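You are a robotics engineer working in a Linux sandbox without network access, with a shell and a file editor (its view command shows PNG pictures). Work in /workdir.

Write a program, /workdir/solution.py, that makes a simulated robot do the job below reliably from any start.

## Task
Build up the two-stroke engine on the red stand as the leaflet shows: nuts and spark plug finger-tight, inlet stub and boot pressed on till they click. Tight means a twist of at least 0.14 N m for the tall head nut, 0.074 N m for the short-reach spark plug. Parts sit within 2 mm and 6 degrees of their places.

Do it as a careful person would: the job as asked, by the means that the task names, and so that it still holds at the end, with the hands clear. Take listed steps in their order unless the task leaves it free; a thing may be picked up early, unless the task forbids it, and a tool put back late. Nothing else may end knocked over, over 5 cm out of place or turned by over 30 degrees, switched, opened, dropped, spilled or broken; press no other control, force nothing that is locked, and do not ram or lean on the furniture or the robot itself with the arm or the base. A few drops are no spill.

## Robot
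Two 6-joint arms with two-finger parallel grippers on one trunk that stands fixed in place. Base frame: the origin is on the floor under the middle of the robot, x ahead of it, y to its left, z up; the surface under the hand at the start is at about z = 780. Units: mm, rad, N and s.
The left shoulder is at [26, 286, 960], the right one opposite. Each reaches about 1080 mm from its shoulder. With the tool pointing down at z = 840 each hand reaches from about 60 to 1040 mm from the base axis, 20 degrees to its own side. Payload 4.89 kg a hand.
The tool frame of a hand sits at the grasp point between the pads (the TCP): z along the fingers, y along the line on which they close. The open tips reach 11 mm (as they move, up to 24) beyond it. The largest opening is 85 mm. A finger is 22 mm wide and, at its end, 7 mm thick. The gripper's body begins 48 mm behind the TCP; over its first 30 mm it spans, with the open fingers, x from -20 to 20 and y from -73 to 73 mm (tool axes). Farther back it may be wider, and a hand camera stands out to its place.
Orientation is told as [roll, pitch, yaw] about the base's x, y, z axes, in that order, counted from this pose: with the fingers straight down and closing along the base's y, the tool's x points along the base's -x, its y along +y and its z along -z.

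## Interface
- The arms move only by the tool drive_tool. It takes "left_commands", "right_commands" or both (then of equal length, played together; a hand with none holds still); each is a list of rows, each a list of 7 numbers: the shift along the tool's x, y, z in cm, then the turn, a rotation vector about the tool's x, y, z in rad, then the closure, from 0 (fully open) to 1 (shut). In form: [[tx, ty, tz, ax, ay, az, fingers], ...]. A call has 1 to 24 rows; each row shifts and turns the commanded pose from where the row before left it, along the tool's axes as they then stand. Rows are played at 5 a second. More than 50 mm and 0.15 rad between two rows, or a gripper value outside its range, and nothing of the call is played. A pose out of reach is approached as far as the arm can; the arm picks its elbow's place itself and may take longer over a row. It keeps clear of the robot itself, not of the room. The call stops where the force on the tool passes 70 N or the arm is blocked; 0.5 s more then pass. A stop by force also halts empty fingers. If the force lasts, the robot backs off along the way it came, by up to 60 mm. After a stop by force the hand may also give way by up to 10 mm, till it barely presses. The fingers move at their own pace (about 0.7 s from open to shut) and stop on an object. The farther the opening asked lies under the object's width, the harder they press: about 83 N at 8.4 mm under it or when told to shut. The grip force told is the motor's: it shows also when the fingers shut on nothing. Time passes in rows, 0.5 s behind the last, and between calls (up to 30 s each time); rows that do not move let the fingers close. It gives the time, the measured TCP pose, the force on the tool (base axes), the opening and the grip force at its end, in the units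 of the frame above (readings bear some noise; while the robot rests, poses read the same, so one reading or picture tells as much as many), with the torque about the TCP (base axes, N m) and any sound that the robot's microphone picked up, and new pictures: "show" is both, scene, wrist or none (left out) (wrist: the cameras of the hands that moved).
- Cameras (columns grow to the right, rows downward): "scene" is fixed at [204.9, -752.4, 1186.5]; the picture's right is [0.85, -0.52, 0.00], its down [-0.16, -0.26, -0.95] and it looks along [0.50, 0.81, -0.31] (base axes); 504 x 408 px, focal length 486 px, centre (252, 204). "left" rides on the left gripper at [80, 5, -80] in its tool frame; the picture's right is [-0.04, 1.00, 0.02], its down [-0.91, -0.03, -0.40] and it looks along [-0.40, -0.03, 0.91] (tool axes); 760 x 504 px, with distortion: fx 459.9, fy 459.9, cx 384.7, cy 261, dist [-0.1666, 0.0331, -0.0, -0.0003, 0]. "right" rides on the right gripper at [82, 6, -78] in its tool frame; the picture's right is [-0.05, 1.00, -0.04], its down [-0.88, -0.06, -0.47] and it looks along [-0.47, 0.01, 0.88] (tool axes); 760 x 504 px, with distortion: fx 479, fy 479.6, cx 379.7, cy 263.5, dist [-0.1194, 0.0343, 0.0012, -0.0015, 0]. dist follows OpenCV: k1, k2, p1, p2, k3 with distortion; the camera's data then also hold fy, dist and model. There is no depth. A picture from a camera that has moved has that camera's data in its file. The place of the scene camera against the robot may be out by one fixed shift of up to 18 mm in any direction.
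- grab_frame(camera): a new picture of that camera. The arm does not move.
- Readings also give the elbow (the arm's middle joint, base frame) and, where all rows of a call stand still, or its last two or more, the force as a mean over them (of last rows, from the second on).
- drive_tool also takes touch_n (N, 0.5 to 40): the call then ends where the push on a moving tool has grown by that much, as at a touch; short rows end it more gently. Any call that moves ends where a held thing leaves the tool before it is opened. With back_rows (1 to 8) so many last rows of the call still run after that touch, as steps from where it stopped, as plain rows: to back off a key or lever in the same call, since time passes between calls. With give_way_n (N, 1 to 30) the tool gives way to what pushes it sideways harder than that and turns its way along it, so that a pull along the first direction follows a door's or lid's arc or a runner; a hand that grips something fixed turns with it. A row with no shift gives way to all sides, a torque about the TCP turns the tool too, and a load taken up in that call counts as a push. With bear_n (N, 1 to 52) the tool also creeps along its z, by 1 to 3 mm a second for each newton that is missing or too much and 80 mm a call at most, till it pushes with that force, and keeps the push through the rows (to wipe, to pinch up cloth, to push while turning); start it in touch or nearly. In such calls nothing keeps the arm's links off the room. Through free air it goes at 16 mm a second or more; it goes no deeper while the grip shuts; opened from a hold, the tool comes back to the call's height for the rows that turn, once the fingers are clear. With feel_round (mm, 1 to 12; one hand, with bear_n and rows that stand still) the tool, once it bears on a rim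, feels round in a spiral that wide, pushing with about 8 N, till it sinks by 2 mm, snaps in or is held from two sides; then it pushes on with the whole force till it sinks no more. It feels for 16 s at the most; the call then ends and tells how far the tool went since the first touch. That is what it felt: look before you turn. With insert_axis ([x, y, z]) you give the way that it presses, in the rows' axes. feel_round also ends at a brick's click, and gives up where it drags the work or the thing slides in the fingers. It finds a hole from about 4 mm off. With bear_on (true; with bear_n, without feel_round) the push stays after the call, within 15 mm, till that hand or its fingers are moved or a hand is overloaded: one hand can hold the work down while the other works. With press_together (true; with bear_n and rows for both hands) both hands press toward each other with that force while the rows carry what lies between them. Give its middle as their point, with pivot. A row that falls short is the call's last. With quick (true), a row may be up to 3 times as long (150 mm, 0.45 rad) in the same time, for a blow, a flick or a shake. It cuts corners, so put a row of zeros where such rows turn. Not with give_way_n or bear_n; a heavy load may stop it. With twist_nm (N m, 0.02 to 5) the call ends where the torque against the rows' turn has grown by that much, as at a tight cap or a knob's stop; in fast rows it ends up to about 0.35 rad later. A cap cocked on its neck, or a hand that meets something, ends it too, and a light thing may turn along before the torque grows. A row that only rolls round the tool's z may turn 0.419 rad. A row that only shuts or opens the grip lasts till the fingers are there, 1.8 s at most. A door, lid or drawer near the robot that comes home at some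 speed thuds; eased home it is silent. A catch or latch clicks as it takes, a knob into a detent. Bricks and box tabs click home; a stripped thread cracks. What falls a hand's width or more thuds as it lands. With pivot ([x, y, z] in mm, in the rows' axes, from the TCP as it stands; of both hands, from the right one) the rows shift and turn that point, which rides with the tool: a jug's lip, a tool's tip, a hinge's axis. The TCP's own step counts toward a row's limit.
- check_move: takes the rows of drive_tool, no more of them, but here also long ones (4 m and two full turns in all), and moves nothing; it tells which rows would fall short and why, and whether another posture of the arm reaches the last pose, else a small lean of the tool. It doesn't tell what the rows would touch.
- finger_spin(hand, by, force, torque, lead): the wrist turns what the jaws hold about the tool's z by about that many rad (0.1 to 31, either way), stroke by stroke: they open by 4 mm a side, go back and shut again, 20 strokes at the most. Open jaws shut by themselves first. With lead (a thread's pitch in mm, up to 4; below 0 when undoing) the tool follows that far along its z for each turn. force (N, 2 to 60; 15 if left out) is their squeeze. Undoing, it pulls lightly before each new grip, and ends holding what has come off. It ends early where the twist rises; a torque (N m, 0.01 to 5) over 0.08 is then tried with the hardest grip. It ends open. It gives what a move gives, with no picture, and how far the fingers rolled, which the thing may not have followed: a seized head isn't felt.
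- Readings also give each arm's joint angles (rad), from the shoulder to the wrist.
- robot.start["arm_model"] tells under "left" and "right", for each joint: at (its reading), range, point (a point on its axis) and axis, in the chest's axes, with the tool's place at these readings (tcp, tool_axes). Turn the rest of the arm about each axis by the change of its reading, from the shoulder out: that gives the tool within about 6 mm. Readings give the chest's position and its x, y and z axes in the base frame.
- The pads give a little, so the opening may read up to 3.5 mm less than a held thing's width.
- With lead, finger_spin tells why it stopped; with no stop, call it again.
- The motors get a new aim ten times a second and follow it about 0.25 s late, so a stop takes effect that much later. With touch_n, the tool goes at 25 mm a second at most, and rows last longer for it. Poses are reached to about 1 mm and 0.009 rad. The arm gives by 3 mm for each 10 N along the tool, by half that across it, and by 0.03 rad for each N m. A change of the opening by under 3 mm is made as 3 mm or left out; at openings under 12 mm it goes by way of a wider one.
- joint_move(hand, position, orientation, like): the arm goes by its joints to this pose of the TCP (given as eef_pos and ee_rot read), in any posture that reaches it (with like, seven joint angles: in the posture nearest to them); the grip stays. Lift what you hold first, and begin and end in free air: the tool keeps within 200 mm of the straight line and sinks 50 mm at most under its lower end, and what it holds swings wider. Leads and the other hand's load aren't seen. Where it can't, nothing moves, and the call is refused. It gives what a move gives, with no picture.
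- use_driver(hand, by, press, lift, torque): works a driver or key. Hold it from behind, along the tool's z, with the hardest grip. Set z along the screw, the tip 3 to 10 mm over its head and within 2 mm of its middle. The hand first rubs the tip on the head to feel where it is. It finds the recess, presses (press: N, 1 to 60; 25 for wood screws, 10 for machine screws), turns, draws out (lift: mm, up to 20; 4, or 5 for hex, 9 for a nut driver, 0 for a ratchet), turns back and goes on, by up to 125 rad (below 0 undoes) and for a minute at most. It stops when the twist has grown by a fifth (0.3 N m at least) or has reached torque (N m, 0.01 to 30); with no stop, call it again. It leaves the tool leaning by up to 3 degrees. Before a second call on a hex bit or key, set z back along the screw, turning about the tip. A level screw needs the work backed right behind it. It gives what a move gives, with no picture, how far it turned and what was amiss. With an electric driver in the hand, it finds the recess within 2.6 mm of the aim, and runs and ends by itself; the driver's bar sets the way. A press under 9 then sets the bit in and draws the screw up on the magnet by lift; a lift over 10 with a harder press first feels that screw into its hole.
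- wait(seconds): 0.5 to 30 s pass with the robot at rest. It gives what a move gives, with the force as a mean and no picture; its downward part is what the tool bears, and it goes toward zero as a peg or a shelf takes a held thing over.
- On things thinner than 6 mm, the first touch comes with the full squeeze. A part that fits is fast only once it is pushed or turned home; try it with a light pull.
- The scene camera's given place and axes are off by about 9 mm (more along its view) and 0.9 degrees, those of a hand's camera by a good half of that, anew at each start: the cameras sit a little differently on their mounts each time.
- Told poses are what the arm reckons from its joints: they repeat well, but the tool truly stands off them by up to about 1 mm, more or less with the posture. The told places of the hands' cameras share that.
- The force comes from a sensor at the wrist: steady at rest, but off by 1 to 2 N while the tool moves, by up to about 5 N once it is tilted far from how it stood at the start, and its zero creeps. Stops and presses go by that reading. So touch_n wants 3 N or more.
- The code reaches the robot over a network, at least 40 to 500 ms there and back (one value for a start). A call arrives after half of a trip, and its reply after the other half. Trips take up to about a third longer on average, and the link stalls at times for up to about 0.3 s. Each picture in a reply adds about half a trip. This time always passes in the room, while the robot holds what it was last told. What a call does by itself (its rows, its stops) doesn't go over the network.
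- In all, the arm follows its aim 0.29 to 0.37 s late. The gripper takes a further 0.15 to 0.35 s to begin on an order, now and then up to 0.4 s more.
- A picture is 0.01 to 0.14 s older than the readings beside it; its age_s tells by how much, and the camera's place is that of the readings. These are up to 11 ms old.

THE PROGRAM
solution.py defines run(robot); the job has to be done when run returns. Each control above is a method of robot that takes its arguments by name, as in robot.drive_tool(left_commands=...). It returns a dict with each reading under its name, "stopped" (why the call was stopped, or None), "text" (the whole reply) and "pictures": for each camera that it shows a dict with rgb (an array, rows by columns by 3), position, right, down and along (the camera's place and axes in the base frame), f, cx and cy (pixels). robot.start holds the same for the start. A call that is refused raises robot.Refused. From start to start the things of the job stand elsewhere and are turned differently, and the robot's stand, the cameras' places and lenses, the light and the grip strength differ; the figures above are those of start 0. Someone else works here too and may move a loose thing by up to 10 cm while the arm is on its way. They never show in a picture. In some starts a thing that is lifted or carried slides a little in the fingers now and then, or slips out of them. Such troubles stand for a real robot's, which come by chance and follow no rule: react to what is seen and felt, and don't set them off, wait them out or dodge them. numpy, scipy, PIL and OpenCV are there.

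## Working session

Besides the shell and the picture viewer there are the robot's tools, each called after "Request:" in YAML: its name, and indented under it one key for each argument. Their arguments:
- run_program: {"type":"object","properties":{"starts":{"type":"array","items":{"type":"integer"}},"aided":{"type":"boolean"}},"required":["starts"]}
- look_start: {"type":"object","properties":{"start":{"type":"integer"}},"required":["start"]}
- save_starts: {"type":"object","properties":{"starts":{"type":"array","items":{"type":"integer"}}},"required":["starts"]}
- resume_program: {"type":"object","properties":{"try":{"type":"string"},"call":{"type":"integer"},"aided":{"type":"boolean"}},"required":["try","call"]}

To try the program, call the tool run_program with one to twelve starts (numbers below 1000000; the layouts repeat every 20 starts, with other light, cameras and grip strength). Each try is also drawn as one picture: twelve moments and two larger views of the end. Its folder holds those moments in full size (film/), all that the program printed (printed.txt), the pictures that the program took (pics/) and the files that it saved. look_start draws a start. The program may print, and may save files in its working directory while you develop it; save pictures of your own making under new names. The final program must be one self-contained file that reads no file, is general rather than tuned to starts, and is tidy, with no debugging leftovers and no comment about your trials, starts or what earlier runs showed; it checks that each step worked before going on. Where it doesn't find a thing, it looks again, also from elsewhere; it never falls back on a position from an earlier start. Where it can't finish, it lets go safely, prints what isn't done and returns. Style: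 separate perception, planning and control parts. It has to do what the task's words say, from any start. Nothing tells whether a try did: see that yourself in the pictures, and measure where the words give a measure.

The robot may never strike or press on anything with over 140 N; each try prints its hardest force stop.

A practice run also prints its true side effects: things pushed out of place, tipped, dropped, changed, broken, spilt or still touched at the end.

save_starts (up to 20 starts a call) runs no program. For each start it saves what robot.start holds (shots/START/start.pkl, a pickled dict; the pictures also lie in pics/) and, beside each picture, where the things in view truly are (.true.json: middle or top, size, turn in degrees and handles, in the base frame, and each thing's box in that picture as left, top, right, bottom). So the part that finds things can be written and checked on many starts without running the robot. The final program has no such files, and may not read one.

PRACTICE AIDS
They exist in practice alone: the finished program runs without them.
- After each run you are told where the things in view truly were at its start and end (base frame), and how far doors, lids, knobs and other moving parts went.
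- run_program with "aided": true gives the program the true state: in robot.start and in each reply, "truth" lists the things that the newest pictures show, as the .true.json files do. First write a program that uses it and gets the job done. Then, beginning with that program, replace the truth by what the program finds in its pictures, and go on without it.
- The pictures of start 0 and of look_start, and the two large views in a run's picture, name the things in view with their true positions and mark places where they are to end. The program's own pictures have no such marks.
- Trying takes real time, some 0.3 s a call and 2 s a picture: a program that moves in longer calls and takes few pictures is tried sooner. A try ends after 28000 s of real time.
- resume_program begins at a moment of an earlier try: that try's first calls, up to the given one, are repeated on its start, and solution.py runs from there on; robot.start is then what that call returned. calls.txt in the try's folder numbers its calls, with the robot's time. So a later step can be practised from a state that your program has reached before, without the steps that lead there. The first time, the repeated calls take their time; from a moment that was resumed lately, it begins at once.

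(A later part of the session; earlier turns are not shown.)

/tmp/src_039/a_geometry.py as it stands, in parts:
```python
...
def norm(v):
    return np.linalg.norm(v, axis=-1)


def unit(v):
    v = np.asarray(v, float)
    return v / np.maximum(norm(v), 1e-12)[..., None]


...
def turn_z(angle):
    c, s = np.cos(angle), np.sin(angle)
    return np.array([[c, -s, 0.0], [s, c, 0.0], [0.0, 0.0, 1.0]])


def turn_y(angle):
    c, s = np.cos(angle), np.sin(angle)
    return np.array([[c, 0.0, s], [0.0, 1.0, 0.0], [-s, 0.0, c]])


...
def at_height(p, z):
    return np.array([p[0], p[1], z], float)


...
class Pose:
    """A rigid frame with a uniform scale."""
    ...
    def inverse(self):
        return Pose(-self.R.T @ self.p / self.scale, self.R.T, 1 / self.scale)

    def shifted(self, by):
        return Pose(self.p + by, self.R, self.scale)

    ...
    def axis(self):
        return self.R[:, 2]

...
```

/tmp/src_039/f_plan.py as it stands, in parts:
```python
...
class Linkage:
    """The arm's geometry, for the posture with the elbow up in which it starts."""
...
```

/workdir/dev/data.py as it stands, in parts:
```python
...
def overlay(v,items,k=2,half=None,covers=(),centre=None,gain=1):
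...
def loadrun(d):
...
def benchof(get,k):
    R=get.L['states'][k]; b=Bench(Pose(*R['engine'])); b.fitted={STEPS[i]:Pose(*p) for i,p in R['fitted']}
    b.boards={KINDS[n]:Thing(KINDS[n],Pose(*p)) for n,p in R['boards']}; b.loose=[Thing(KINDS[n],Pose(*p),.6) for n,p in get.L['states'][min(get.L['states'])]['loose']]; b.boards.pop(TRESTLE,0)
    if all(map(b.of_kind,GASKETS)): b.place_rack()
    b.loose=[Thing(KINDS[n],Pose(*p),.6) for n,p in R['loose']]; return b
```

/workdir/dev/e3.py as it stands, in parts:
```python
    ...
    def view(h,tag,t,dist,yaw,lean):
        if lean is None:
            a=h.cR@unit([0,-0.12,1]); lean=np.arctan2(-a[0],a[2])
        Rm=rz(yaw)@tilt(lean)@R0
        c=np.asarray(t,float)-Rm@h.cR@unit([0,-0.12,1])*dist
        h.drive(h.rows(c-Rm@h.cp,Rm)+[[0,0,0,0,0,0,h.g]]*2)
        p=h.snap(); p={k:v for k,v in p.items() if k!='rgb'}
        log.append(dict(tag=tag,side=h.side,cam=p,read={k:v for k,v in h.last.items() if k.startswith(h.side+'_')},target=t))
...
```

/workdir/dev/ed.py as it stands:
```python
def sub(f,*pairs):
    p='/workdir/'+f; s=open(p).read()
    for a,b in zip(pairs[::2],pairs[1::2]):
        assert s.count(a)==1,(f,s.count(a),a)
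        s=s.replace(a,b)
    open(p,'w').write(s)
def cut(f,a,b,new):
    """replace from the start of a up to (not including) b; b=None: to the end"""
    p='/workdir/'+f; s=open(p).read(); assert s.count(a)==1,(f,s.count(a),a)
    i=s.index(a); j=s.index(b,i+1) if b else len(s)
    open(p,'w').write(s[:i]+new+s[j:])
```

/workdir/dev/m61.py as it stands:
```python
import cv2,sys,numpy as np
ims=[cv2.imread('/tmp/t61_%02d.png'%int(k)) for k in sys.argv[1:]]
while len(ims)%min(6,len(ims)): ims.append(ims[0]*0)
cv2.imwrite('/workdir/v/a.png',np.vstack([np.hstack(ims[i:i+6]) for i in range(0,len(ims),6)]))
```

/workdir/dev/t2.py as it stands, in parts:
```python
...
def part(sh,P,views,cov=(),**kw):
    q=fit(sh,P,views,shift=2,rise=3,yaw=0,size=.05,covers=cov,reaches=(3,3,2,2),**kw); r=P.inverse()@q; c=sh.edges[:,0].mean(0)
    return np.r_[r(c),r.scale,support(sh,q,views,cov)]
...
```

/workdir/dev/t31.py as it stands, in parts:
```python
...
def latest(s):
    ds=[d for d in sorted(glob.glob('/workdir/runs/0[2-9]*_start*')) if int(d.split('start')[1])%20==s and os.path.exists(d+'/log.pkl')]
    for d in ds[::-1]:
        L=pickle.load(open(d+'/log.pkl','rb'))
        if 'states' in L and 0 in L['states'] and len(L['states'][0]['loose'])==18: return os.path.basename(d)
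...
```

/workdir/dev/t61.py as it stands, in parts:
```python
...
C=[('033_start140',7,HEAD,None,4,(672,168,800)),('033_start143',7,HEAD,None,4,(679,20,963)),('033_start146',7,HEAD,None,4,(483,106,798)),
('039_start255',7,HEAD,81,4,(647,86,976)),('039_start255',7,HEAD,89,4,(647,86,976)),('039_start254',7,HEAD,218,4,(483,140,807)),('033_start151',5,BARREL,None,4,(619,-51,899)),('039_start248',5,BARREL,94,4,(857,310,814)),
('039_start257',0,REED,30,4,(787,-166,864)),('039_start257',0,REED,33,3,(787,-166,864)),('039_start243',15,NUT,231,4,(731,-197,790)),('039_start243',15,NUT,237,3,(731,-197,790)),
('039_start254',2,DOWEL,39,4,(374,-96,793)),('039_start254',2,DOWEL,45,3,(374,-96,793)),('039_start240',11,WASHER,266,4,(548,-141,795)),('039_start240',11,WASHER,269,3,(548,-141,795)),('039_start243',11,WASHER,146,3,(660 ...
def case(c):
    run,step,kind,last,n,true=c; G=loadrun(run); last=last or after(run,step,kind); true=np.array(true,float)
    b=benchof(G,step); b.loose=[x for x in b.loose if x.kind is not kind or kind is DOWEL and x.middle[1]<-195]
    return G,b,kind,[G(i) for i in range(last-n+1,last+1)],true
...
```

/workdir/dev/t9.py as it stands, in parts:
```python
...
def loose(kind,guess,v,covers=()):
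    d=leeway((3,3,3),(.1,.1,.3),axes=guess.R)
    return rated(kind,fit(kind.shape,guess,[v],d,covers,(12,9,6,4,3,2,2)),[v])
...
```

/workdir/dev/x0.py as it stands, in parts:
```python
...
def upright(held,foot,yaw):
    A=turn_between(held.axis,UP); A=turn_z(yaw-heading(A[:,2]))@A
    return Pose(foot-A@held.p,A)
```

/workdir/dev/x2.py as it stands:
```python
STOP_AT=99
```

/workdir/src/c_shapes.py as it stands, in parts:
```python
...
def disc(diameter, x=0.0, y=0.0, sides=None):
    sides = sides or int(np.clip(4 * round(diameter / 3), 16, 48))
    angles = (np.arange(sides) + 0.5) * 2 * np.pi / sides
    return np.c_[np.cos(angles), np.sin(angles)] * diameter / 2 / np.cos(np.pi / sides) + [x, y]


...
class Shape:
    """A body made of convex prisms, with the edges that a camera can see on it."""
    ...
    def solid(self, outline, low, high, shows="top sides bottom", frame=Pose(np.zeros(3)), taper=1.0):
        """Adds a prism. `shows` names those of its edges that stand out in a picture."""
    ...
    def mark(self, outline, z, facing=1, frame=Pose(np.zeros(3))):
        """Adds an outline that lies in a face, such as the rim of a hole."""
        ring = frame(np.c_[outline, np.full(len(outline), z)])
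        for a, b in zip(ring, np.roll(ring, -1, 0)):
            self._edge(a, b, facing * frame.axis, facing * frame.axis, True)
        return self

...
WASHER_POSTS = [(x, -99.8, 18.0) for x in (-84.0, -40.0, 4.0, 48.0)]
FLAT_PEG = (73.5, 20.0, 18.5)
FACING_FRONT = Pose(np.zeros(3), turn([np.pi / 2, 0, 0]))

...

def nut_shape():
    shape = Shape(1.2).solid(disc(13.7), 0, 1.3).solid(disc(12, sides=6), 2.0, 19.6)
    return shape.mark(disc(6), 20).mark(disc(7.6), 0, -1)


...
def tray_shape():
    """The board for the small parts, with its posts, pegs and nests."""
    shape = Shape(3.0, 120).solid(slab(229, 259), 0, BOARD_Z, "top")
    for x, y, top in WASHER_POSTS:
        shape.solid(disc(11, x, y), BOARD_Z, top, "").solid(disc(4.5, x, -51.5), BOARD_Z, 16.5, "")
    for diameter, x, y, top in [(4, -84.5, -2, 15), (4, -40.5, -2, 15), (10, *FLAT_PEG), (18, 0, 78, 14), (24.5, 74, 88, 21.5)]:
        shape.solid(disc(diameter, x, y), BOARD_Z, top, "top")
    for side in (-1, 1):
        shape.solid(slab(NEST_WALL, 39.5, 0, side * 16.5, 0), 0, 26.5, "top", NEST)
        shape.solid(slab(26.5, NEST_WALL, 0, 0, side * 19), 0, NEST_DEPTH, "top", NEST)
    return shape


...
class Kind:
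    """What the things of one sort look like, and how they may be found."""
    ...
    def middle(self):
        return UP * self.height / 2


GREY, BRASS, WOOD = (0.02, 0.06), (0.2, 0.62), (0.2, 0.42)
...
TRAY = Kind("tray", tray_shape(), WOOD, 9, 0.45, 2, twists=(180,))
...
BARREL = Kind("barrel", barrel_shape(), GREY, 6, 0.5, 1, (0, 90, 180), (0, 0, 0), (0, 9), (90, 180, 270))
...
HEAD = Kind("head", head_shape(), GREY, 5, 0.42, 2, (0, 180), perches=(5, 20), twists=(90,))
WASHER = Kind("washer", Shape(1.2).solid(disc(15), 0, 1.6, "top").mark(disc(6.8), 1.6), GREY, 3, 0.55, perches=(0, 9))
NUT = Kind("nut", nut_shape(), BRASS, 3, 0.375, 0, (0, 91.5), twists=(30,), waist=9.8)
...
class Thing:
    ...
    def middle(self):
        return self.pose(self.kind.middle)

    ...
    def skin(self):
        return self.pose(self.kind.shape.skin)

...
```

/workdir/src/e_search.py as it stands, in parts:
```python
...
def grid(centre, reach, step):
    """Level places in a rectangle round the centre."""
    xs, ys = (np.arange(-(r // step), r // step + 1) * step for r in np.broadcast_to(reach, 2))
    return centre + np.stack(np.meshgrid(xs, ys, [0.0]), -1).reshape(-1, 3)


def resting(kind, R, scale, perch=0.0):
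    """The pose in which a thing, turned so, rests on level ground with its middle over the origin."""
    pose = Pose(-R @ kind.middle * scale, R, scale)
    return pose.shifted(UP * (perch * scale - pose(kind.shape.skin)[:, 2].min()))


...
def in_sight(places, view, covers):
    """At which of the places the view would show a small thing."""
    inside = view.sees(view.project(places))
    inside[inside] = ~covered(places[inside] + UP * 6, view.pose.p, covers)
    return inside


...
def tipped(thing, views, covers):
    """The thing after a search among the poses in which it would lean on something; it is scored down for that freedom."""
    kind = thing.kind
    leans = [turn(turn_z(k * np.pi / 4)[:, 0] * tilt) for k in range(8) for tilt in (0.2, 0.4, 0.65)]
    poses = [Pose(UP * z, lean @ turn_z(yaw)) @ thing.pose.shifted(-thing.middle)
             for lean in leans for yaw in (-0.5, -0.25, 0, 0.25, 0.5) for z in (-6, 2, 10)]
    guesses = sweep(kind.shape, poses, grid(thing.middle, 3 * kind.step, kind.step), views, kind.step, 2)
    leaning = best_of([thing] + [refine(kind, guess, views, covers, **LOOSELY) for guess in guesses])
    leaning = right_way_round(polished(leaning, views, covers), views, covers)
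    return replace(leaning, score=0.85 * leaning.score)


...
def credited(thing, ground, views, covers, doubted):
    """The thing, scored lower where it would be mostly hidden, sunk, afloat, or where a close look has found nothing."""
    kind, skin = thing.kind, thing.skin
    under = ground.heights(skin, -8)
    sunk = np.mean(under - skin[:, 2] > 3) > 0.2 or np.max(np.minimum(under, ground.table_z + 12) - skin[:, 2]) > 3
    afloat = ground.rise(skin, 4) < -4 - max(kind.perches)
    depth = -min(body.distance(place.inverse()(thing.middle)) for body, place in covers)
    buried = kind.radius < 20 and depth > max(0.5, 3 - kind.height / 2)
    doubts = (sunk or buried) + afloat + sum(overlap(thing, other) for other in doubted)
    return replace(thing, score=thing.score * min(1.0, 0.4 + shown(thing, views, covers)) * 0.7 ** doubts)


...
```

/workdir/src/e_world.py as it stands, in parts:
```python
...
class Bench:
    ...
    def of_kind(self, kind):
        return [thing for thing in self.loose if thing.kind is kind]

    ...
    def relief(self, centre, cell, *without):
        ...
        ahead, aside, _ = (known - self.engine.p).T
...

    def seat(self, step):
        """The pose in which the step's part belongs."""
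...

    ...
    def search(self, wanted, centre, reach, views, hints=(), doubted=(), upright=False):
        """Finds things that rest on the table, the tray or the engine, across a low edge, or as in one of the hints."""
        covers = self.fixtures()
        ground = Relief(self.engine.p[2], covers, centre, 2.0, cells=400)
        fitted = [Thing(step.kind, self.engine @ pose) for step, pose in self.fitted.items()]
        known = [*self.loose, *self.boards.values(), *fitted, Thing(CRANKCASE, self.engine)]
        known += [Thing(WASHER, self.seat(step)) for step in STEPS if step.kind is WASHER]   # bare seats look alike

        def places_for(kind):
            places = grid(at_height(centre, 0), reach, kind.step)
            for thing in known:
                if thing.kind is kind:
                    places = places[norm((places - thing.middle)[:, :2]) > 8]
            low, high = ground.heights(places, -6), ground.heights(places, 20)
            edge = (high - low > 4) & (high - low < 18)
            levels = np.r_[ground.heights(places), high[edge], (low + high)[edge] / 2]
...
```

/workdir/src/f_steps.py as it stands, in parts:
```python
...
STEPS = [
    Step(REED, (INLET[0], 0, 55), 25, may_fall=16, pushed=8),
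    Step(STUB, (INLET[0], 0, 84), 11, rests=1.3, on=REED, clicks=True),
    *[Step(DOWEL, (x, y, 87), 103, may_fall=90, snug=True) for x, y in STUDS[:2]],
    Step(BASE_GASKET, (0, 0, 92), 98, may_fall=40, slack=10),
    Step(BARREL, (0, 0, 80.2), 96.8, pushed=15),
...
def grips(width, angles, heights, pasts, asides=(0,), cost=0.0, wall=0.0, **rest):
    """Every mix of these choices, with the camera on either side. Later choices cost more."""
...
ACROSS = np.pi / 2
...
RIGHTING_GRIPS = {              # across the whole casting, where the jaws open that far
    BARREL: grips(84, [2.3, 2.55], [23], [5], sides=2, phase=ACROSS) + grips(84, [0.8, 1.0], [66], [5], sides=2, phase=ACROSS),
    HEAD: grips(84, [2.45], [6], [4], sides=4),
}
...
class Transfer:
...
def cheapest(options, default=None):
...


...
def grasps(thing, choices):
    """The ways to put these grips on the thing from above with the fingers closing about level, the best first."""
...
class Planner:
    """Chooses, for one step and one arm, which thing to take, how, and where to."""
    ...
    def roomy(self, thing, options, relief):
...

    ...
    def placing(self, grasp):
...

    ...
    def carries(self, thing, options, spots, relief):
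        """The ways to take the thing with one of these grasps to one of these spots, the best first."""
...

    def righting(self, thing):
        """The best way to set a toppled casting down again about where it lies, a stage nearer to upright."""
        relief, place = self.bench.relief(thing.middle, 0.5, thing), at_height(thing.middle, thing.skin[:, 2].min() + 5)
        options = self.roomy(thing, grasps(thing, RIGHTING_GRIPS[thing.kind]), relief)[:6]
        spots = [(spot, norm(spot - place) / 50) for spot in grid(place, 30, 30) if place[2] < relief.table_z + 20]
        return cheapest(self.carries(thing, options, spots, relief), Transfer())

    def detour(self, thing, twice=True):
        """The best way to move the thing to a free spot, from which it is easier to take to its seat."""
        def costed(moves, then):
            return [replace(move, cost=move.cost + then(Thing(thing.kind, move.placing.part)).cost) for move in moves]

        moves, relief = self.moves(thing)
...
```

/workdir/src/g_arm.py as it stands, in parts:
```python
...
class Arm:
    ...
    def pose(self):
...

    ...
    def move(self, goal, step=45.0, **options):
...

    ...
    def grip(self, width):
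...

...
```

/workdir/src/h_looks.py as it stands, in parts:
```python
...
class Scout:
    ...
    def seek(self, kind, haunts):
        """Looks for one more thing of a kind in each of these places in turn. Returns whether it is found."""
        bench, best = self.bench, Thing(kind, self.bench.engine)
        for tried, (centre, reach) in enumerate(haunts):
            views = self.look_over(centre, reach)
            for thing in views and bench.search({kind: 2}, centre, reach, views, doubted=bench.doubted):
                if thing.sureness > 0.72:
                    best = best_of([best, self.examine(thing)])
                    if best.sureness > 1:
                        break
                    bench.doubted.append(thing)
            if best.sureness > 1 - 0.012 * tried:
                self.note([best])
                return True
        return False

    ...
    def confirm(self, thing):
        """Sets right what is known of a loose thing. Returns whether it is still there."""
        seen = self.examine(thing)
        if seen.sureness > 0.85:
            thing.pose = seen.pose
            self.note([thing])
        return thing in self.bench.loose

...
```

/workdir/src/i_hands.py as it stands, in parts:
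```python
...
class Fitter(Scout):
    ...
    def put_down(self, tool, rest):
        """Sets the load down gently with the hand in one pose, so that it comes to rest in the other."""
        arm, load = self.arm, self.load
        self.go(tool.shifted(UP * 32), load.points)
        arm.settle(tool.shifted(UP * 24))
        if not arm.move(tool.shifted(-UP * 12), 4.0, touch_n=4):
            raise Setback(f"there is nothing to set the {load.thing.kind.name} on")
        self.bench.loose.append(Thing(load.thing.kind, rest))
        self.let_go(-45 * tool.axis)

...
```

```bash
cd /workdir && cat dev/two.sh dev/all.sh && cat src/f_plan.py src/f_room.py && cd dev && K="14 15 16 17" ./two.sh t61.py
```

```text
#!/bin/bash
export OMP_NUM_THREADS=1 OPENBLAS_NUM_THREADS=1; cd /workdir/dev
python3 $1 0 > /tmp/a 2>&1 &  python3 $1 1 > /tmp/b 2>&1; wait; cat /tmp/a /tmp/b
#!/bin/bash
export OMP_NUM_THREADS=1 OPENBLAS_NUM_THREADS=1; cd /workdir/dev
python3 $1 0 1 2 3 4 5 6 7 8 9 > /tmp/a 2>&1 &  python3 $1 10 11 12 13 14 15 16 17 18 19 > /tmp/b 2>&1; wait; cat /tmp/a /tmp/b
# =====================================================================================
# Planning: what an arm can reach
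# =====================================================================================

BOWL = np.array([(x, y, -np.sqrt(50 - x * x - y * y)) for x, y in product(range(-7, 8), repeat=2)
                 if x * x + y * y <= 50]) / np.sqrt(50)      # points on the lower half of the unit sphere


class Linkage:
    """The arm's geometry, for the posture with the elbow up in which it starts."""

    def __init__(self, model, chest):
        points, axes = np.array(model["point"], float), np.array(model["axis"], float)
        self.base = points[0] + chest
        self.offset = (points[6] - points[0]) @ axes[1]
        self.hand = abs((np.array(model["tcp"]) - points[5]) @ axes[6])
        self.wrist = abs((points[6] - points[5]) @ axes[5])
        self.span = norm(points[3] - points[0]) + norm(points[4] - points[3])
        self.parked = Pose(self.base * [1, 1.15, 1] + [270, 0, 290], tool_axes(0))   # out of the other arm's way

    def neutral(self, p, axis):
        """The tool's axes with the last joint at zero, the normal of the arm's plane and the forearm's end."""
        centre = p - self.hand * axis
        out = (centre - self.base) * FLAT
        normal = turn_z(heading(out) - np.arcsin(np.clip(self.offset / norm(out), -1, 1)))[:, 1]
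        x = unit(np.cross(normal, axis))
        return np.array([x, np.cross(axis, x), axis]).T, normal, centre + self.wrist * x - self.offset * normal

    def roll(self, pose):
        return heading(self.neutral(pose.p, pose.axis)[0].T @ pose.R[:, 0])

    def reaches(self, pose):
        _, normal, forearm_end = self.neutral(pose.p, pose.axis)
        return (168 < norm(forearm_end - self.base) < self.span - 4 and abs(normal @ pose.axis) < 0.85
                and abs(self.roll(pose)) < 2.9)

    def drawn_in(self, pose):
        """The pose, brought nearer on the level if the arm would have to stretch fully for it."""
        out = self.neutral(pose.p, pose.axis)[2] - self.base
        return pose.shifted(-unit(out * FLAT) * max(0.0, norm(out[:2]) - np.sqrt((self.span - 2) ** 2 - out[2] ** 2)))

    def knuckles(self, pose):
        """Points on the housings of the three wrist joints, and on the forearm."""
        _, normal, forearm_end = self.neutral(pose.p, pose.axis)
        out = forearm_end - self.base
        elbow = self.base + (out + unit(np.cross(out, normal)) * np.sqrt(max(0.0, self.span ** 2 - out @ out))) / 2
        joints = np.array([pose.p - self.hand * pose.axis, forearm_end + self.offset * normal, forearm_end])
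        links = np.vstack([(joints[1:] + joints[:-1]) / 2, np.linspace(forearm_end, elbow, 8)[1:]])
        return np.vstack([joints[:, None] + 65 * BOWL, links[:, None] + 56 * BOWL]).reshape(-1, 3)

    def strain(self, pose):
        """A small cost for poses near the joints' limits."""
        _, normal, forearm_end = self.neutral(pose.p, pose.axis)
        stretch = max(0.0, norm(forearm_end - self.base) - self.span + 60) / 30
        return 0.03 * self.roll(pose) ** 2 + 2 * (normal @ pose.axis) ** 4 + stretch ** 2

    def between(self, start, goal, step):
        """Poses along a straight line on which the last joint turns within its range."""
        swing = turn_vector(turn_between(start.axis, goal.axis))
        first, last = self.roll(start), self.roll(goal)
        count = int(np.ceil(max(norm(goal.p - start.p) / step, np.hypot(norm(swing), last - first) / 0.12, 1)))
        poses = []
        for share in np.arange(1, count + 1) / count:
            p = start.p + share * (goal.p - start.p)
            axes = self.neutral(p, turn(share * swing) @ start.axis)[0]
            poses.append(self.drawn_in(Pose(p, axes @ turn_z(first + share * (last - first)))))
        return poses


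# =====================================================================================
# Planning: room for the hand
# =====================================================================================

CAMERA = (81.0, 5.0, -79.0)     # roughly, in the tool's frame


class Relief:
    """The heights of all that stands on the bench, on a square grid round a centre."""

    def __init__(self, table_z, bodies, centre, cell, known=None, cells=1200):
        self.table_z, self.cell, self.origin = table_z, cell, centre[:2] - cell * cells / 2
        heights = np.full((cells, cells), table_z, np.float32)
        for corners in sorted((pose(c) for shape, pose in bodies for c in shape.corners), key=lambda c: c[:, 2].max()):
            self._fill(heights, corners, corners[:, 2].max())
        if known is not None:
            # Away from the ground that has been looked over, tall things may stand.
            away = cv2.distanceTransform(self._fill(np.ones((cells, cells), np.uint8), known, 0), cv2.DIST_L2, 3)
            heights = np.maximum(heights, np.float32(table_z) + np.clip(2 * (away * cell - 90), 0, 300))
        self._grown = {0: heights}

    def _fill(self, image, points, value):
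        outline = np.round((points[:, :2] - self.origin) / self.cell * 16).astype(np.int32)
        return cv2.fillConvexPoly(image, cv2.convexHull(outline), float(value), shift=4)

    def heights(self, points, margin=0):
        """The height under each point, with every outline grown (or shrunk) by the margin."""
        if margin not in self._grown:
            size = 2 * round(abs(margin) / self.cell) + 1
            form = cv2.MORPH_ELLIPSE if size < 60 else cv2.MORPH_RECT
            reshape = cv2.dilate if margin > 0 else cv2.erode
            self._grown[margin] = reshape(self._grown[0], cv2.getStructuringElement(form, (size, size)))
        heights = self._grown[margin]
        columns, rows = np.clip(np.round((points[:, :2] - self.origin) / self.cell), 0, len(heights) - 1).astype(int).T
        return heights[rows, columns]

    def rise(self, points, margin=0):
        """How far the points would have to be raised to be clear."""
        return float(np.max(self.heights(points, margin) - points[:, 2]))


def box_points(low, high, spacing):
    points = np.array(list(product(*(np.linspace(a, b, int((b - a) / spacing) + 2) for a, b in zip(low, high)))))
    return points[(np.isclose(points, low) | np.isclose(points, high)).any(1)]


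@lru_cache(maxsize=None)
def hand_points(width):
    """Points on the gripper and its camera, in the tool's frame."""
    finger = np.vstack([box_points((-half, near, back), (half, far, tip), spacing)
                        for (half, near, far, back, tip), spacing in zip(finger_boxes(width), (2, 2.5, 4, 4))])
    bevel = np.abs(finger[:, 0]) + finger[:, 2] > tip_reach(width) + 9.4
    link = np.linspace((width / 2 + 31, tip_reach(width) - 47), (62 + 7 * width / OPEN, -61 - 27 * width / OPEN), 14)
    finger = np.vstack([finger[~bevel], [(x, y, z) for x in range(-14, 15, 4) for y, z in link]])
    body = [np.c_[disc(78, sides=60), np.full(60, z)] for z in range(-80, -200, -8)]
    return np.vstack([finger, finger * [1, -1, 1], *body, box_points((40, -22, -120), (66, 22, -92), 4),
                      box_points((64, -24, -115), (108, 28, -66), 4)])


def arm_points(linkage, pose, width):
    return np.vstack([pose(hand_points(round(width))), linkage.knuckles(pose)])


def route(linkage, relief, start, goal, width, carried):
    """Poses that lead up, across and down to the goal, well over all that stands in between."""
    level = 18 + max(pose.p[2] + relief.rise(np.vstack([arm_points(linkage, pose, width), pose(carried)]), 16)
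                     for pose in [start, *linkage.between(start, goal, 15.0)])
    return [pose.shifted(UP * max(0.0, level - pose.p[2])) for pose in (start, goal)] + [goal]


def viewpoints(linkage, relief, camera, target, distance, angles, covers):
    """Free tool poses from which the camera sees the target past the covers, one for each yaw and lean that can be had."""
    outward = heading(target - linkage.base)
    for yaw, lean in angles:
        R = tool_axes(outward + yaw, lean)
        for factor in (1.0, 1.12, 1.25, 1.4):
            pose = Pose(target - R @ camera(unit([0, -0.12, 1]) * distance * factor), R)
            if linkage.reaches(pose) and relief.rise(arm_points(linkage, pose, OPEN), 16) < -10:
                if not covered(target[None], pose(camera.p), covers)[0]:
                    yield pose
                break


14 240 washer 4 S1.02 err 134 tilt 34 | S0.90 err 1 tilt 50 t5
16 243 washer 3 S0.41 err 4 tilt 0 t2
15 240 washer 3 S0.71 err 2 tilt 50 t3
17 243 washer 4 S0.75 err 69 tilt 0 | S0.63 err 5 tilt 0 t5
```

```bash
cd /workdir/dev && python3 m61.py 14 15 16 17
```

```text
(no output)
```

View /workdir/v/a.png

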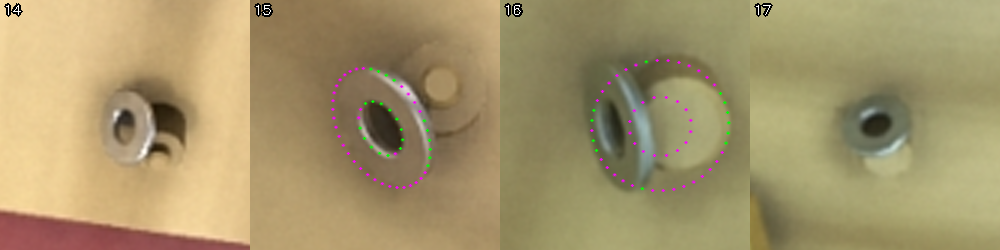

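```bash
cd /workdir && cp -r src /tmp/src_pre40 && python3 - <<'E'
import sys; sys.path.insert(0,'dev')
from ed import *
sub('src/c_shapes.py','''FLAT_PEG = (73.5, 20.0, 18.5)
''','''FLAT_PEG, RING_HOLDER = (73.5, 20.0, 18.5), (74.0, 88.0, 21.5)
''','(18, 0, 78, 14), (24.5, 74, 88, 21.5)]','(18, 0, 78, 14), (24.5, *RING_HOLDER)]')
sub('src/e_world.py','''        known += [Thing(WASHER, self.seat(step)) for step in STEPS if step.kind is WASHER]   # bare seats look alike
''','''        rings = [self.seat(step) for step in STEPS if step.kind is WASHER] + [self.boards[TRAY].pose @ Pose(np.array(RING_HOLDER))]
        known += [Thing(WASHER, ring) for ring in rings]    # these look like washers
''')
sub('src/e_search.py','for tilt in (0.2, 0.4, 0.65)]','for tilt in (0.2, 0.4, 0.65, 0.95)]')
E
./mk.sh dev/x2.py; cd dev; K="14 15 16 17" ./two.sh t61.py
cat > t63.py <<'E'
from data import *
from t31 import latest
rng=np.random.default_rng(0)
for s in [0,1,3,5]:
    G=loadrun(latest(s)); LKS=[Linkage(G.L['states'][0]['model'][x],np.array([0,0,960.])) for x in ('left','right')]
    st=STEPS[5]; line=[]
    for yaw in np.arange(8)*np.pi/4:
        b=benchof(G,5); th=b.of_kind(BARREL)[0]; home=th.middle
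        th.pose=resting(BARREL,turn_z(yaw)@turn_y(np.pi/2),b.engine.scale).shifted(at_height(home,b.engine.p[2]+9))
        P=Planner(b,st,LKS[0]); relief=b.relief(th.middle,.5,th)
        g=grasps(th,RIGHTING_GRIPS[BARREL]); o=P.roomy(th,g,relief); t=P.righting(th)
        line.append('%d:g%d r%s c%.1f'%(np.degrees(yaw),len(g),[round(x.grip.angle,1) for x in o],t.cost))
    print(s,*line)
E
python3 t63.py
```

```text
14 240 washer 4 S1.02 err 134 tilt 34 | S0.80 err 2 tilt 52 t5
16 243 washer 3 S0.75 err 1 tilt 67 t3
15 240 washer 3 S0.73 err 2 tilt 55 t3
17 243 washer 4 S1.27 err 291 tilt 40 | S0.82 err 1 tilt 68 t5
0 0:g0 r[] cinf 45:g0 r[] cinf 90:g0 r[] cinf 135:g0 r[] cinf 180:g0 r[] cinf 225:g0 r[] cinf 270:g0 r[] cinf 315:g0 r[] cinf
1 0:g0 r[] cinf 45:g0 r[] cinf 90:g0 r[] cinf 135:g0 r[] cinf 180:g0 r[] cinf 225:g0 r[] cinf 270:g0 r[] cinf 315:g0 r[] cinf
3 0:g0 r[] cinf 45:g0 r[] cinf 90:g0 r[] cinf 135:g0 r[] cinf 180:g0 r[] cinf 225:g0 r[] cinf 270:g0 r[] cinf 315:g0 r[] cinf
5 0:g0 r[] cinf 45:g0 r[] cinf 90:g0 r[] cinf 135:g0 r[] cinf 180:g0 r[] cinf 225:g0 r[] cinf 270:g0 r[] cinf 315:g0 r[] cinf
```

```bash
cd /workdir && python3 - <<'E'
import sys; sys.path.insert(0,'dev')
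from ed import *
sub('src/f_steps.py','grips(84, [0.8, 1.0], [66], [5], sides=2, phase=ACROSS)','grips(84, [0.8, 1.0], [66], [5], sides=4)')
E
./mk.sh dev/x2.py; cd dev; python3 t63.py; python3 m61.py 14 17
```

```text
0 0:g4 r[] cinf 45:g4 r[0.8, 1.0, -1.0, -0.8] c2.1 90:g4 r[0.8, 1.0, -0.8, -1.0] c2.5 135:g4 r[0.8, 1.0, -1.0] c2.4 180:g4 r[-0.8, -1.0] c2.4 225:g4 r[1.0, -1.0, 0.8, -0.8] c2.7 270:g4 r[] cinf 315:g4 r[] cinf
1 0:g4 r[] cinf 45:g4 r[0.8, 1.0, -1.0] c2.3 90:g4 r[0.8, 1.0, -0.8, -1.0] c2.3 135:g4 r[0.8, 1.0, -1.0] c2.5 180:g4 r[-0.8, -1.0] c2.3 225:g4 r[0.8, -0.8, 1.0, -1.0] c2.4 270:g4 r[1.0, 0.8] c3.0 315:g4 r[] cinf
3 0:g4 r[] cinf 45:g4 r[1.0, 0.8, -1.0, -0.8] c2.5 90:g4 r[0.8, 1.0, -1.0] c2.5 135:g4 r[0.8, 1.0, -1.0, -0.8] c2.4 180:g4 r[-0.8, -1.0] c2.6 225:g4 r[1.0, 0.8, -1.0, -0.8] c2.7 270:g4 r[0.8, 1.0, -1.0, -0.8] c2.4 315:g4 r[] cinf
5 0:g4 r[] cinf 45:g4 r[1.0, -1.0, 0.8, -0.8] c3.1 90:g4 r[0.8, 1.0, -1.0] c2.5 135:g4 r[0.8, -0.8, 1.0, -1.0] c2.3 180:g4 r[-0.8, 1.0, -1.0] c2.6 225:g4 r[1.0] c2.8 270:g4 r[1.0, -1.0, 0.8, -0.8] c3.1 315:g4 r[] cinf
```

```bash
cd /workdir && python3 - <<'E'
import sys; sys.path.insert(0,'dev')
from ed import *
sub('src/f_steps.py','''        return cheapest(self.carries(thing, options, spots, relief), Transfer())

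    def detour''','''        moves = self.carries(thing, options, spots, relief)
        return min(moves, key=lambda move: move.cost + 2 * move.placing.part.axis[0], default=Transfer())  # top toward the robot

    def detour''')
E
./mk.sh dev/x2.py; cd dev; cat > t64.py <<'E'
from t61 import *
ims=[]
for k in (14,17):
    G,b,kind,V,true=case(C[k]); r=pickle.load(open('/tmp/t61_%02d.pkl'%k,'rb')); p=Pose(*r[0]); print(b.engine.inverse()(p.p).round(), b.boards[TRAY].pose.inverse()(p.p).round())
    ims.append(np.hstack([overlay(v,[(kind.shape,p)],3,100,centre=p.p) for v in V]))
cv2.imwrite('../v/a.png',np.vstack(ims))
E
python3 t64.py; ST="[(5,180)]" ./two.sh t62.py
```

```text
[ 83. -30.  81.] [-173.   -9.   81.]
[565. 231.   2.] [277. 254.   2.]
0 barrel[-178  131]:d-2.3X
3 barrel[-120   28]:d2.3X
6 barrel[-91  58]:X
9 barrel[-128  102]:d2.3X
12 barrel:d2.3d1.0s
14 barrel[-169  -56]:d2.3X
Counter({('barrel', 'X'): 5, ('barrel', 's'): 1})
1 barrel[-124   66]:d2.3X
5 barrel[-165   87]:d2.3X
7 barrel[-116  -29]:d2.3X
11 barrel[-121  156]:d-2.3X
13 barrel[-124  -70]:d2.5X
15 barrel[-107   -8]:d-2.3X
Counter({('barrel', 'X'): 6})
```

View /workdir/v/a.png

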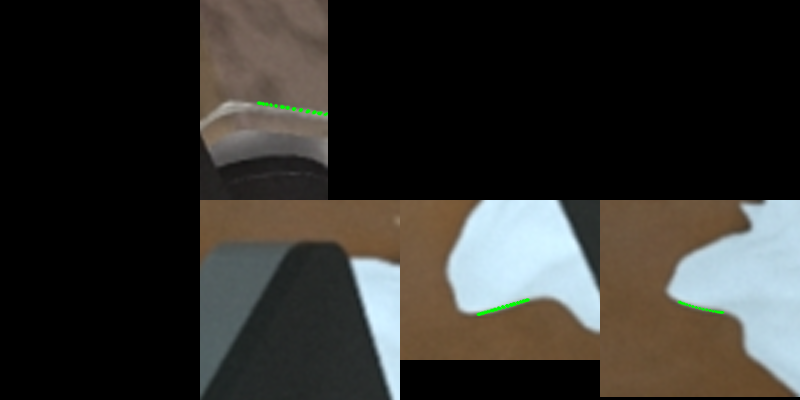

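```bash
cd /workdir && python3 - <<'E'
import sys; sys.path.insert(0,'dev')
from ed import *
cut('src/f_steps.py','    def righting(self, thing):','    def detour','''    def righting(self, thing):
        """The best way to set a toppled casting down again about where it lies, a stage nearer to upright."""
        relief = self.bench.relief(thing.middle, 0.5, *self.bench.of_kind(thing.kind))
        place = at_height(thing.middle, thing.skin[:, 2].min() + 5)
        options = self.roomy(thing, grasps(thing, RIGHTING_GRIPS[thing.kind]), relief)[:6]
        spots = [(spot, norm(spot - place) / 50) for spot in grid(place, 30, 30) if place[2] < relief.table_z + 25]
        for move in self.carries(thing, options, spots, relief)[:60]:
            if move.placing.part.tilt < 1.3 or self.righting(Thing(thing.kind, move.placing.part)).thing:
                return move
        return Transfer()

''')
sub('src/c_shapes.py','''WASHER = Kind("washer", Shape(1.2).solid(disc(15), 0, 1.6, "top").mark(disc(6.8), 1.6), GREY''','''WASHER = Kind("washer", washer_shape(), GREY''','''def nut_shape():''','''def washer_shape():
    return Shape(1.2).solid(disc(15), 0, 1.6, "top").mark(disc(6.8), 1.6).mark(disc(15), 0, -1).mark(disc(6.8), 0, -1)


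def nut_shape():''')
E
grep -n "def righting" -A14 src/f_steps.py; ./mk.sh dev/x2.py; cd dev; K="14 15 16 17" ./two.sh t61.py;  time ST="[(5,180)]" ./two.sh t62.py
```

```text
320:    def righting(self, thing):
321-        """The best way to set a toppled casting down again about where it lies, a stage nearer to upright."""
322-        relief = self.bench.relief(thing.middle, 0.5, *self.bench.of_kind(thing.kind))
323-        place = at_height(thing.middle, thing.skin[:, 2].min() + 5)
324-        options = self.roomy(thing, grasps(thing, RIGHTING_GRIPS[thing.kind]), relief)[:6]
325-        spots = [(spot, norm(spot - place) / 50) for spot in grid(place, 30, 30) if place[2] < relief.table_z + 25]
326-        for move in self.carries(thing, options, spots, relief)[:60]:
327-            if move.placing.part.tilt < 1.3 or self.righting(Thing(thing.kind, move.placing.part)).thing:
328-                return move
329-        return Transfer()
330-
331-    def detour(self, thing, twice=True):
332-        """The best way to move the thing to a free spot, from which it is easier to take to its seat."""
333-        def costed(moves, then):
334-            return [replace(move, cost=move.cost + then(Thing(thing.kind, move.placing.part)).cost) for move in moves]
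14 240 washer 4 S1.15 err 128 tilt 34 | S0.95 err 133 tilt 37 t5
16 243 washer 3 S0.76 err 1 tilt 67 t3
15 240 washer 3 S0.74 err 2 tilt 55 t3
17 243 washer 4 S1.12 err 281 tilt 39 | S0.83 err 1 tilt 68 t5
0 barrel:d-2.3d1.0s
3 barrel:d2.3d1.0s
6 barrel[-91  58]:X
9 barrel:d2.3d1.0s
12 barrel:d2.3d1.0s
14 barrel:d2.3d1.0s
Counter({('barrel', 's'): 5, ('barrel', 'X'): 1})
1 barrel:d2.3d1.0s
5 barrel:d2.3d1.0s
7 barrel:d2.3d1.0s
11 barrel:d-2.3d1.0s
13 barrel:d2.5d1.0s
15 barrel:d-2.3d1.0s
Counter({('barrel', 's'): 6})
real	0m9.918s
user	0m17.841s
sys	0m0.403s
```

```bash
cd /workdir/dev; python3 t64.py; sed -n 1,108p ../src/d_fit.py | sed -n '55,108p'
```

```text
[ 89. -38.  87.] [-167.  -18.   87.]
[557. 223.  12.] [269. 246.  12.]
    return float(edge_scores(shape, pose, views, covers).mean())


def likeness(kind, pose, views, covers=()):
    """How well (0 to 1) the colour seen there suits the kind."""
    points = pose(kind.middle + 0.8 * (kind.shape.skin[::3] - kind.middle))
    pixels = [view.project(points) for view in views]
    colours = np.vstack([sample(view.rgb, at)[view.sees(at) & ~covered(points, view.pose.p, covers)]
                         for view, at in zip(views, pixels)])
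    if not len(colours):
        return 0.0
    r, g, b = np.median(colours, 0)
    tint = np.array([r - g, (r + g) / 2 - b]) / ((r + g + b) / 3 + 10)
    tint = unit(tint) * min(norm(tint), max(norm(kind.tint), 0.75))
    return float(np.exp(-(norm(tint - kind.tint) / (0.42 + 0.3 * norm(kind.tint))) ** 4))


def nudged(pose, x, about):
    """The pose shifted by x[:3], and turned by x[3:6] and scaled by exp(x[6]) about a point of its own."""
    R, scale = turn(x[3:6]) @ pose.R, pose.scale * np.exp(x[6])
    return Pose(pose(about) + x[:3] - R @ about * scale, R, scale)


def leeway(shift, spin, size=0.0, axes=np.eye(3)):
    """How far a guessed pose may be off: along three axes, about them, and in its scale."""
    return block_diag(axes * shift, axes * spin, size)


def fit(shape, guess, views, doubt, covers=(), reaches=(6, 4, 3, 2, 2), about=None):
    """Moves the shape from a guessed pose onto the pictures' edges, within the leeway `doubt`."""
    about = shape.edges[:, 0].mean(0) if about is None else about
    x = np.zeros(7)
    for reach in reaches:
        pose = nudged(guess, doubt @ x, about)
        slopes, offsets, weights = [np.zeros((1, 7))], [[0.0]], [[0.0]]
        for view in views:
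            points, pixels, normals = visible_edges(shape, pose, view, covers)
            if len(points):
                offset, clarity = edge_offsets(view, pixels, normals, reach)
                world = pose(points)
                pull = np.einsum("knj,nj->nk", view.project(world + 0.1 * np.eye(3)[:, None]) - pixels, normals) / 0.1
                arm = world - pose(about)
                slopes.append(np.c_[pull, np.cross(arm, pull), np.sum(arm * pull, 1)])
                offsets.append(offset)
                weights.append(clarity)
        slopes, offsets, weights = np.vstack(slopes) @ doubt, np.concatenate(offsets), np.concatenate(weights)
        step = np.zeros(7)
        for softness in np.array([1.0, 0.6, 0.4, 0.3, 0.25]) * reach:
            weighted = slopes.T * (weights / (1 + ((offsets - slopes @ step) / softness) ** 2) ** 2)
            step = np.linalg.solve(weighted @ slopes + 4 * np.eye(7), weighted @ offsets - 4 * x)
        x += step
    return nudged(guess, doubt @ x, about)
```

View /workdir/v/a.png

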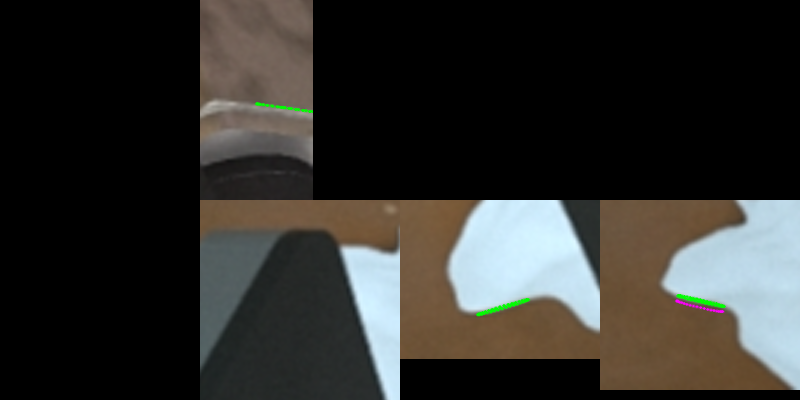

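```bash
cd /workdir && python3 - <<'E'
import sys; sys.path.insert(0,'dev')
from ed import *
sub('src/e_search.py','''"""The thing, scored lower where it would be mostly hidden, sunk, afloat, or where a close look has found nothing."""''','''"""The thing, scored lower where it would be hardly seen, sunk or afloat, or where a close look has found nothing."""''',
'''    doubts = (sunk or buried) + afloat + sum(''','''    sights = [unit(view.pose.p - thing.middle) for view in views if in_sight(thing.middle[None], view, covers)[0]]
    edge_on = kind.height < 2 and all(abs(sight @ thing.pose.axis) < 0.3 for sight in sights)
    doubts = (sunk or buried) + afloat + edge_on + sum(''')
sub('src/h_looks.py','if best.sureness > 1 - 0.012 * tried:','if best.sureness > np.interp(tried, [0, 11, 13], [1, 0.87, 0.7]):   # less will do as the places run out',
'if seen.sureness > 0.85:','if seen.sureness > (0.85 if thing.sureness > 0.85 else 0.65):')
sub('src/i_hands.py','self.bench.loose.append(Thing(load.thing.kind, rest))','self.bench.loose.append(Thing(load.thing.kind, rest, load.thing.kind.sure))')
E
grep -n "loose.append\|loose +=\|self.note(\|\.score = " src/*.py; ./mk.sh dev/x2.py; cd dev; K="14 15 16 17" ./two.sh t61.py; cat t54.py | head -50
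```

```text
src/h_looks.py:100:        self.note([thing for thing in bench.search(wanted, centre, 210, views) if thing.sureness > 0.87])
src/h_looks.py:109:        self.note([thing for thing in found if thing.sureness > 1])
src/h_looks.py:113:        self.bench.loose += things
src/h_looks.py:168:                self.note([best])
src/h_looks.py:187:            self.note([thing])
src/i_hands.py:246:        self.bench.loose.append(Thing(load.thing.kind, rest, load.thing.kind.sure))
14 240 washer 4 S0.81 err 128 tilt 34 | S0.80 err 2 tilt 52 t5
16 243 washer 3 S0.76 err 1 tilt 67 t3
15 240 washer 3 S0.74 err 2 tilt 55 t3
17 243 washer 4 S0.83 err 1 tilt 68 | S0.79 err 281 tilt 39 t5
# dry run of the new control code with a fake robot that replays the nearest logged picture
from data import *
G=loadrun('038_start230'); S=G.L['states'][0]
class FakeArm(Arm):
    def __init__(s,side):
        s.side=side; s.linkage=Linkage(S['model'][side],np.array([0,0,960.])); v=G(20); s._p=v.tool if side=='right' else s.linkage.parked; s.camera=v.tool.inverse()@v.pose; s.focal=v.focal[0]
        s.asked_width=85; s.emptied=s.clicked=False
    pose=property(lambda s:s._p); width=property(lambda s:s.asked_width); squeeze=0
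    def reading(s,n): return np.zeros(3)
    def drive(s,rows,**k):
        for r in np.array(rows,float): s._p=s._p@Pose(r[:3]*10,turn(r[3:6]))
    def picture(s): return G(int(np.argmin([norm(e['tool'][0]-s._p.p)+100*norm(turn_vector(e['tool'][1].T@s._p.R)) for e in G.L['log']])))
import data; data.Arm=lambda r,s:FakeArm(s)
f=Fitter(None); f.bench=b=benchof(G,0); f.arm=f.arms['right']
t=b.of_kind(NUT)[-1]; print(t.middle,f.confirm(t),t.middle,len(b.of_kind(NUT)))
b.loose.remove(t); f.astray=t; f.locate(NUT); print([x.middle for x in b.of_kind(NUT)],len(b.doubted))
tr=Planner(b,STEPS[0],f.arm.linkage).choose()
try: print(f.sight(tr.thing,tr.grasp)[1],f.arm.pose.p)
except Moved as e: print(e)
for i in range(2): f.make_room(REED); print(len(f.checked),b.tray_slid,len(b.loose))
g=tr.grasp; print(Load(tr.thing,g,g.tool_at(tr.thing.pose),0,0).slid)
```

```bash
cd /workdir/dev; python3 t54.py; time ./all.sh t31.py | cut -c1-220
```

```text
[ 543.78 -177.51  794.32] True [ 543.96 -176.73  794.18] 4
[array([517.59, -91.54, 793.93]), array([ 586.01, -215.74,  793.88]), array([ 615.6 , -216.93,  793.9 ])] 2
21.1487641612747 [641.79 -86.84 848.03]
1 False 13
1 True 2
8.20207644424556e-14
0 039_start240 dowel[4.5/1.8 f19 a0.00] t 12
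1 037_start221 head g[2.4/1.7 f5 a0.25] (nu 4.9/2.1 a-2.1) (bo 4.4/2.1 a-1.6) t 17
2 037_start222 nut[3.5/3.5 f0 a1.07] (nu 4.9/2.2 a1.6E) (nu 4.3/1.7 a2.1) t 20
3 039_start243 (nu 4.9/2.2 a1.6E) (nu 5.4/2.5 a1.6E) t 18
4 039_start244 (nu 4.8/2.1 a1.6E) (sp 3.1/0.2 a1.1) (bo 4.7/2.5 a2.1) t 22
5 039_start245 (nu 4.9/2.2 a-1.6E) t 13
6 037_start226 (nu 4.5/1.8 a1.6E) (nu 4.5/1.9 a1.6E) (bo 4.0/1.9 a1.6) t 20
7 039_start247 (nu 5.3/1.6 a2.1) nut[4.2/4.2 f0 a0.50] (nu 4.7/2.1 a1.6E) boot[5.7/4.8 f0 a1.25] t 20
8 039_start248  t 9
9 037_start229 dowel[NONE] (nu 4.5/2.0 a2.1) (nu 4.8/2.1 a-1.6E) (nu 4.6/1.9 a1.6E) t 23
10 039_start250 (re 13.4/3.9 a1.8) (re 7.2/4.0 a1.8) (nu 4.8/2.1 a-1.6E) (nu 4.2/1.6 a2.1) t 26
11 039_start251 (re 10.8/3.2 a1.2) reed b[5.3/4.5 f0 a1.00] (nu 5.0/2.3 a2.1) (nu 5.5/2.8 a1.6) t 23
12 037_start232 dowel[4.3/0.5 f29 a0.50] (nu 4.7/2.0 a1.6) (nu 3.7/1.0 a1.6) (bo 4.2/1.9 a1.6) t 19
13 037_start233 head g[2.4/1.7 f5 a0.25] nut[3.5/3.5 f0 a1.07] (nu 4.9/2.3 a1.6E) (nu 5.2/2.4 a1.6E) t 17
14 039_start254 head g[2.4/1.8 f5 a-0.25] nut[3.0/3.0 f0 a1.07] (bo 4.2/2.1 a1.6) t 14
15 039_start255 (nu 5.4/2.7 a1.6E) t 12
16 no run
17 039_start257 base g[4.5/0.0 f10 a0.00] barrel[1.6/1.5 f0 a0.30] head g[2.2/1.5 f5 a0.25] head[1.9/1.6 f0 a0.30] nut[3.3/3.3 f0 a1.07] t 10
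18 039_start258 (nu 4.7/2.0 a1.6E) (sp 5.1/3.0 a1.6E) t 14
19 037_start239 dowel[3.1/0.0 f17 a0.50] nut[4.0/4.0 f0 a1.07] t 10
real	2m53.577s
user	5m12.692s
sys	0m4.167s
```

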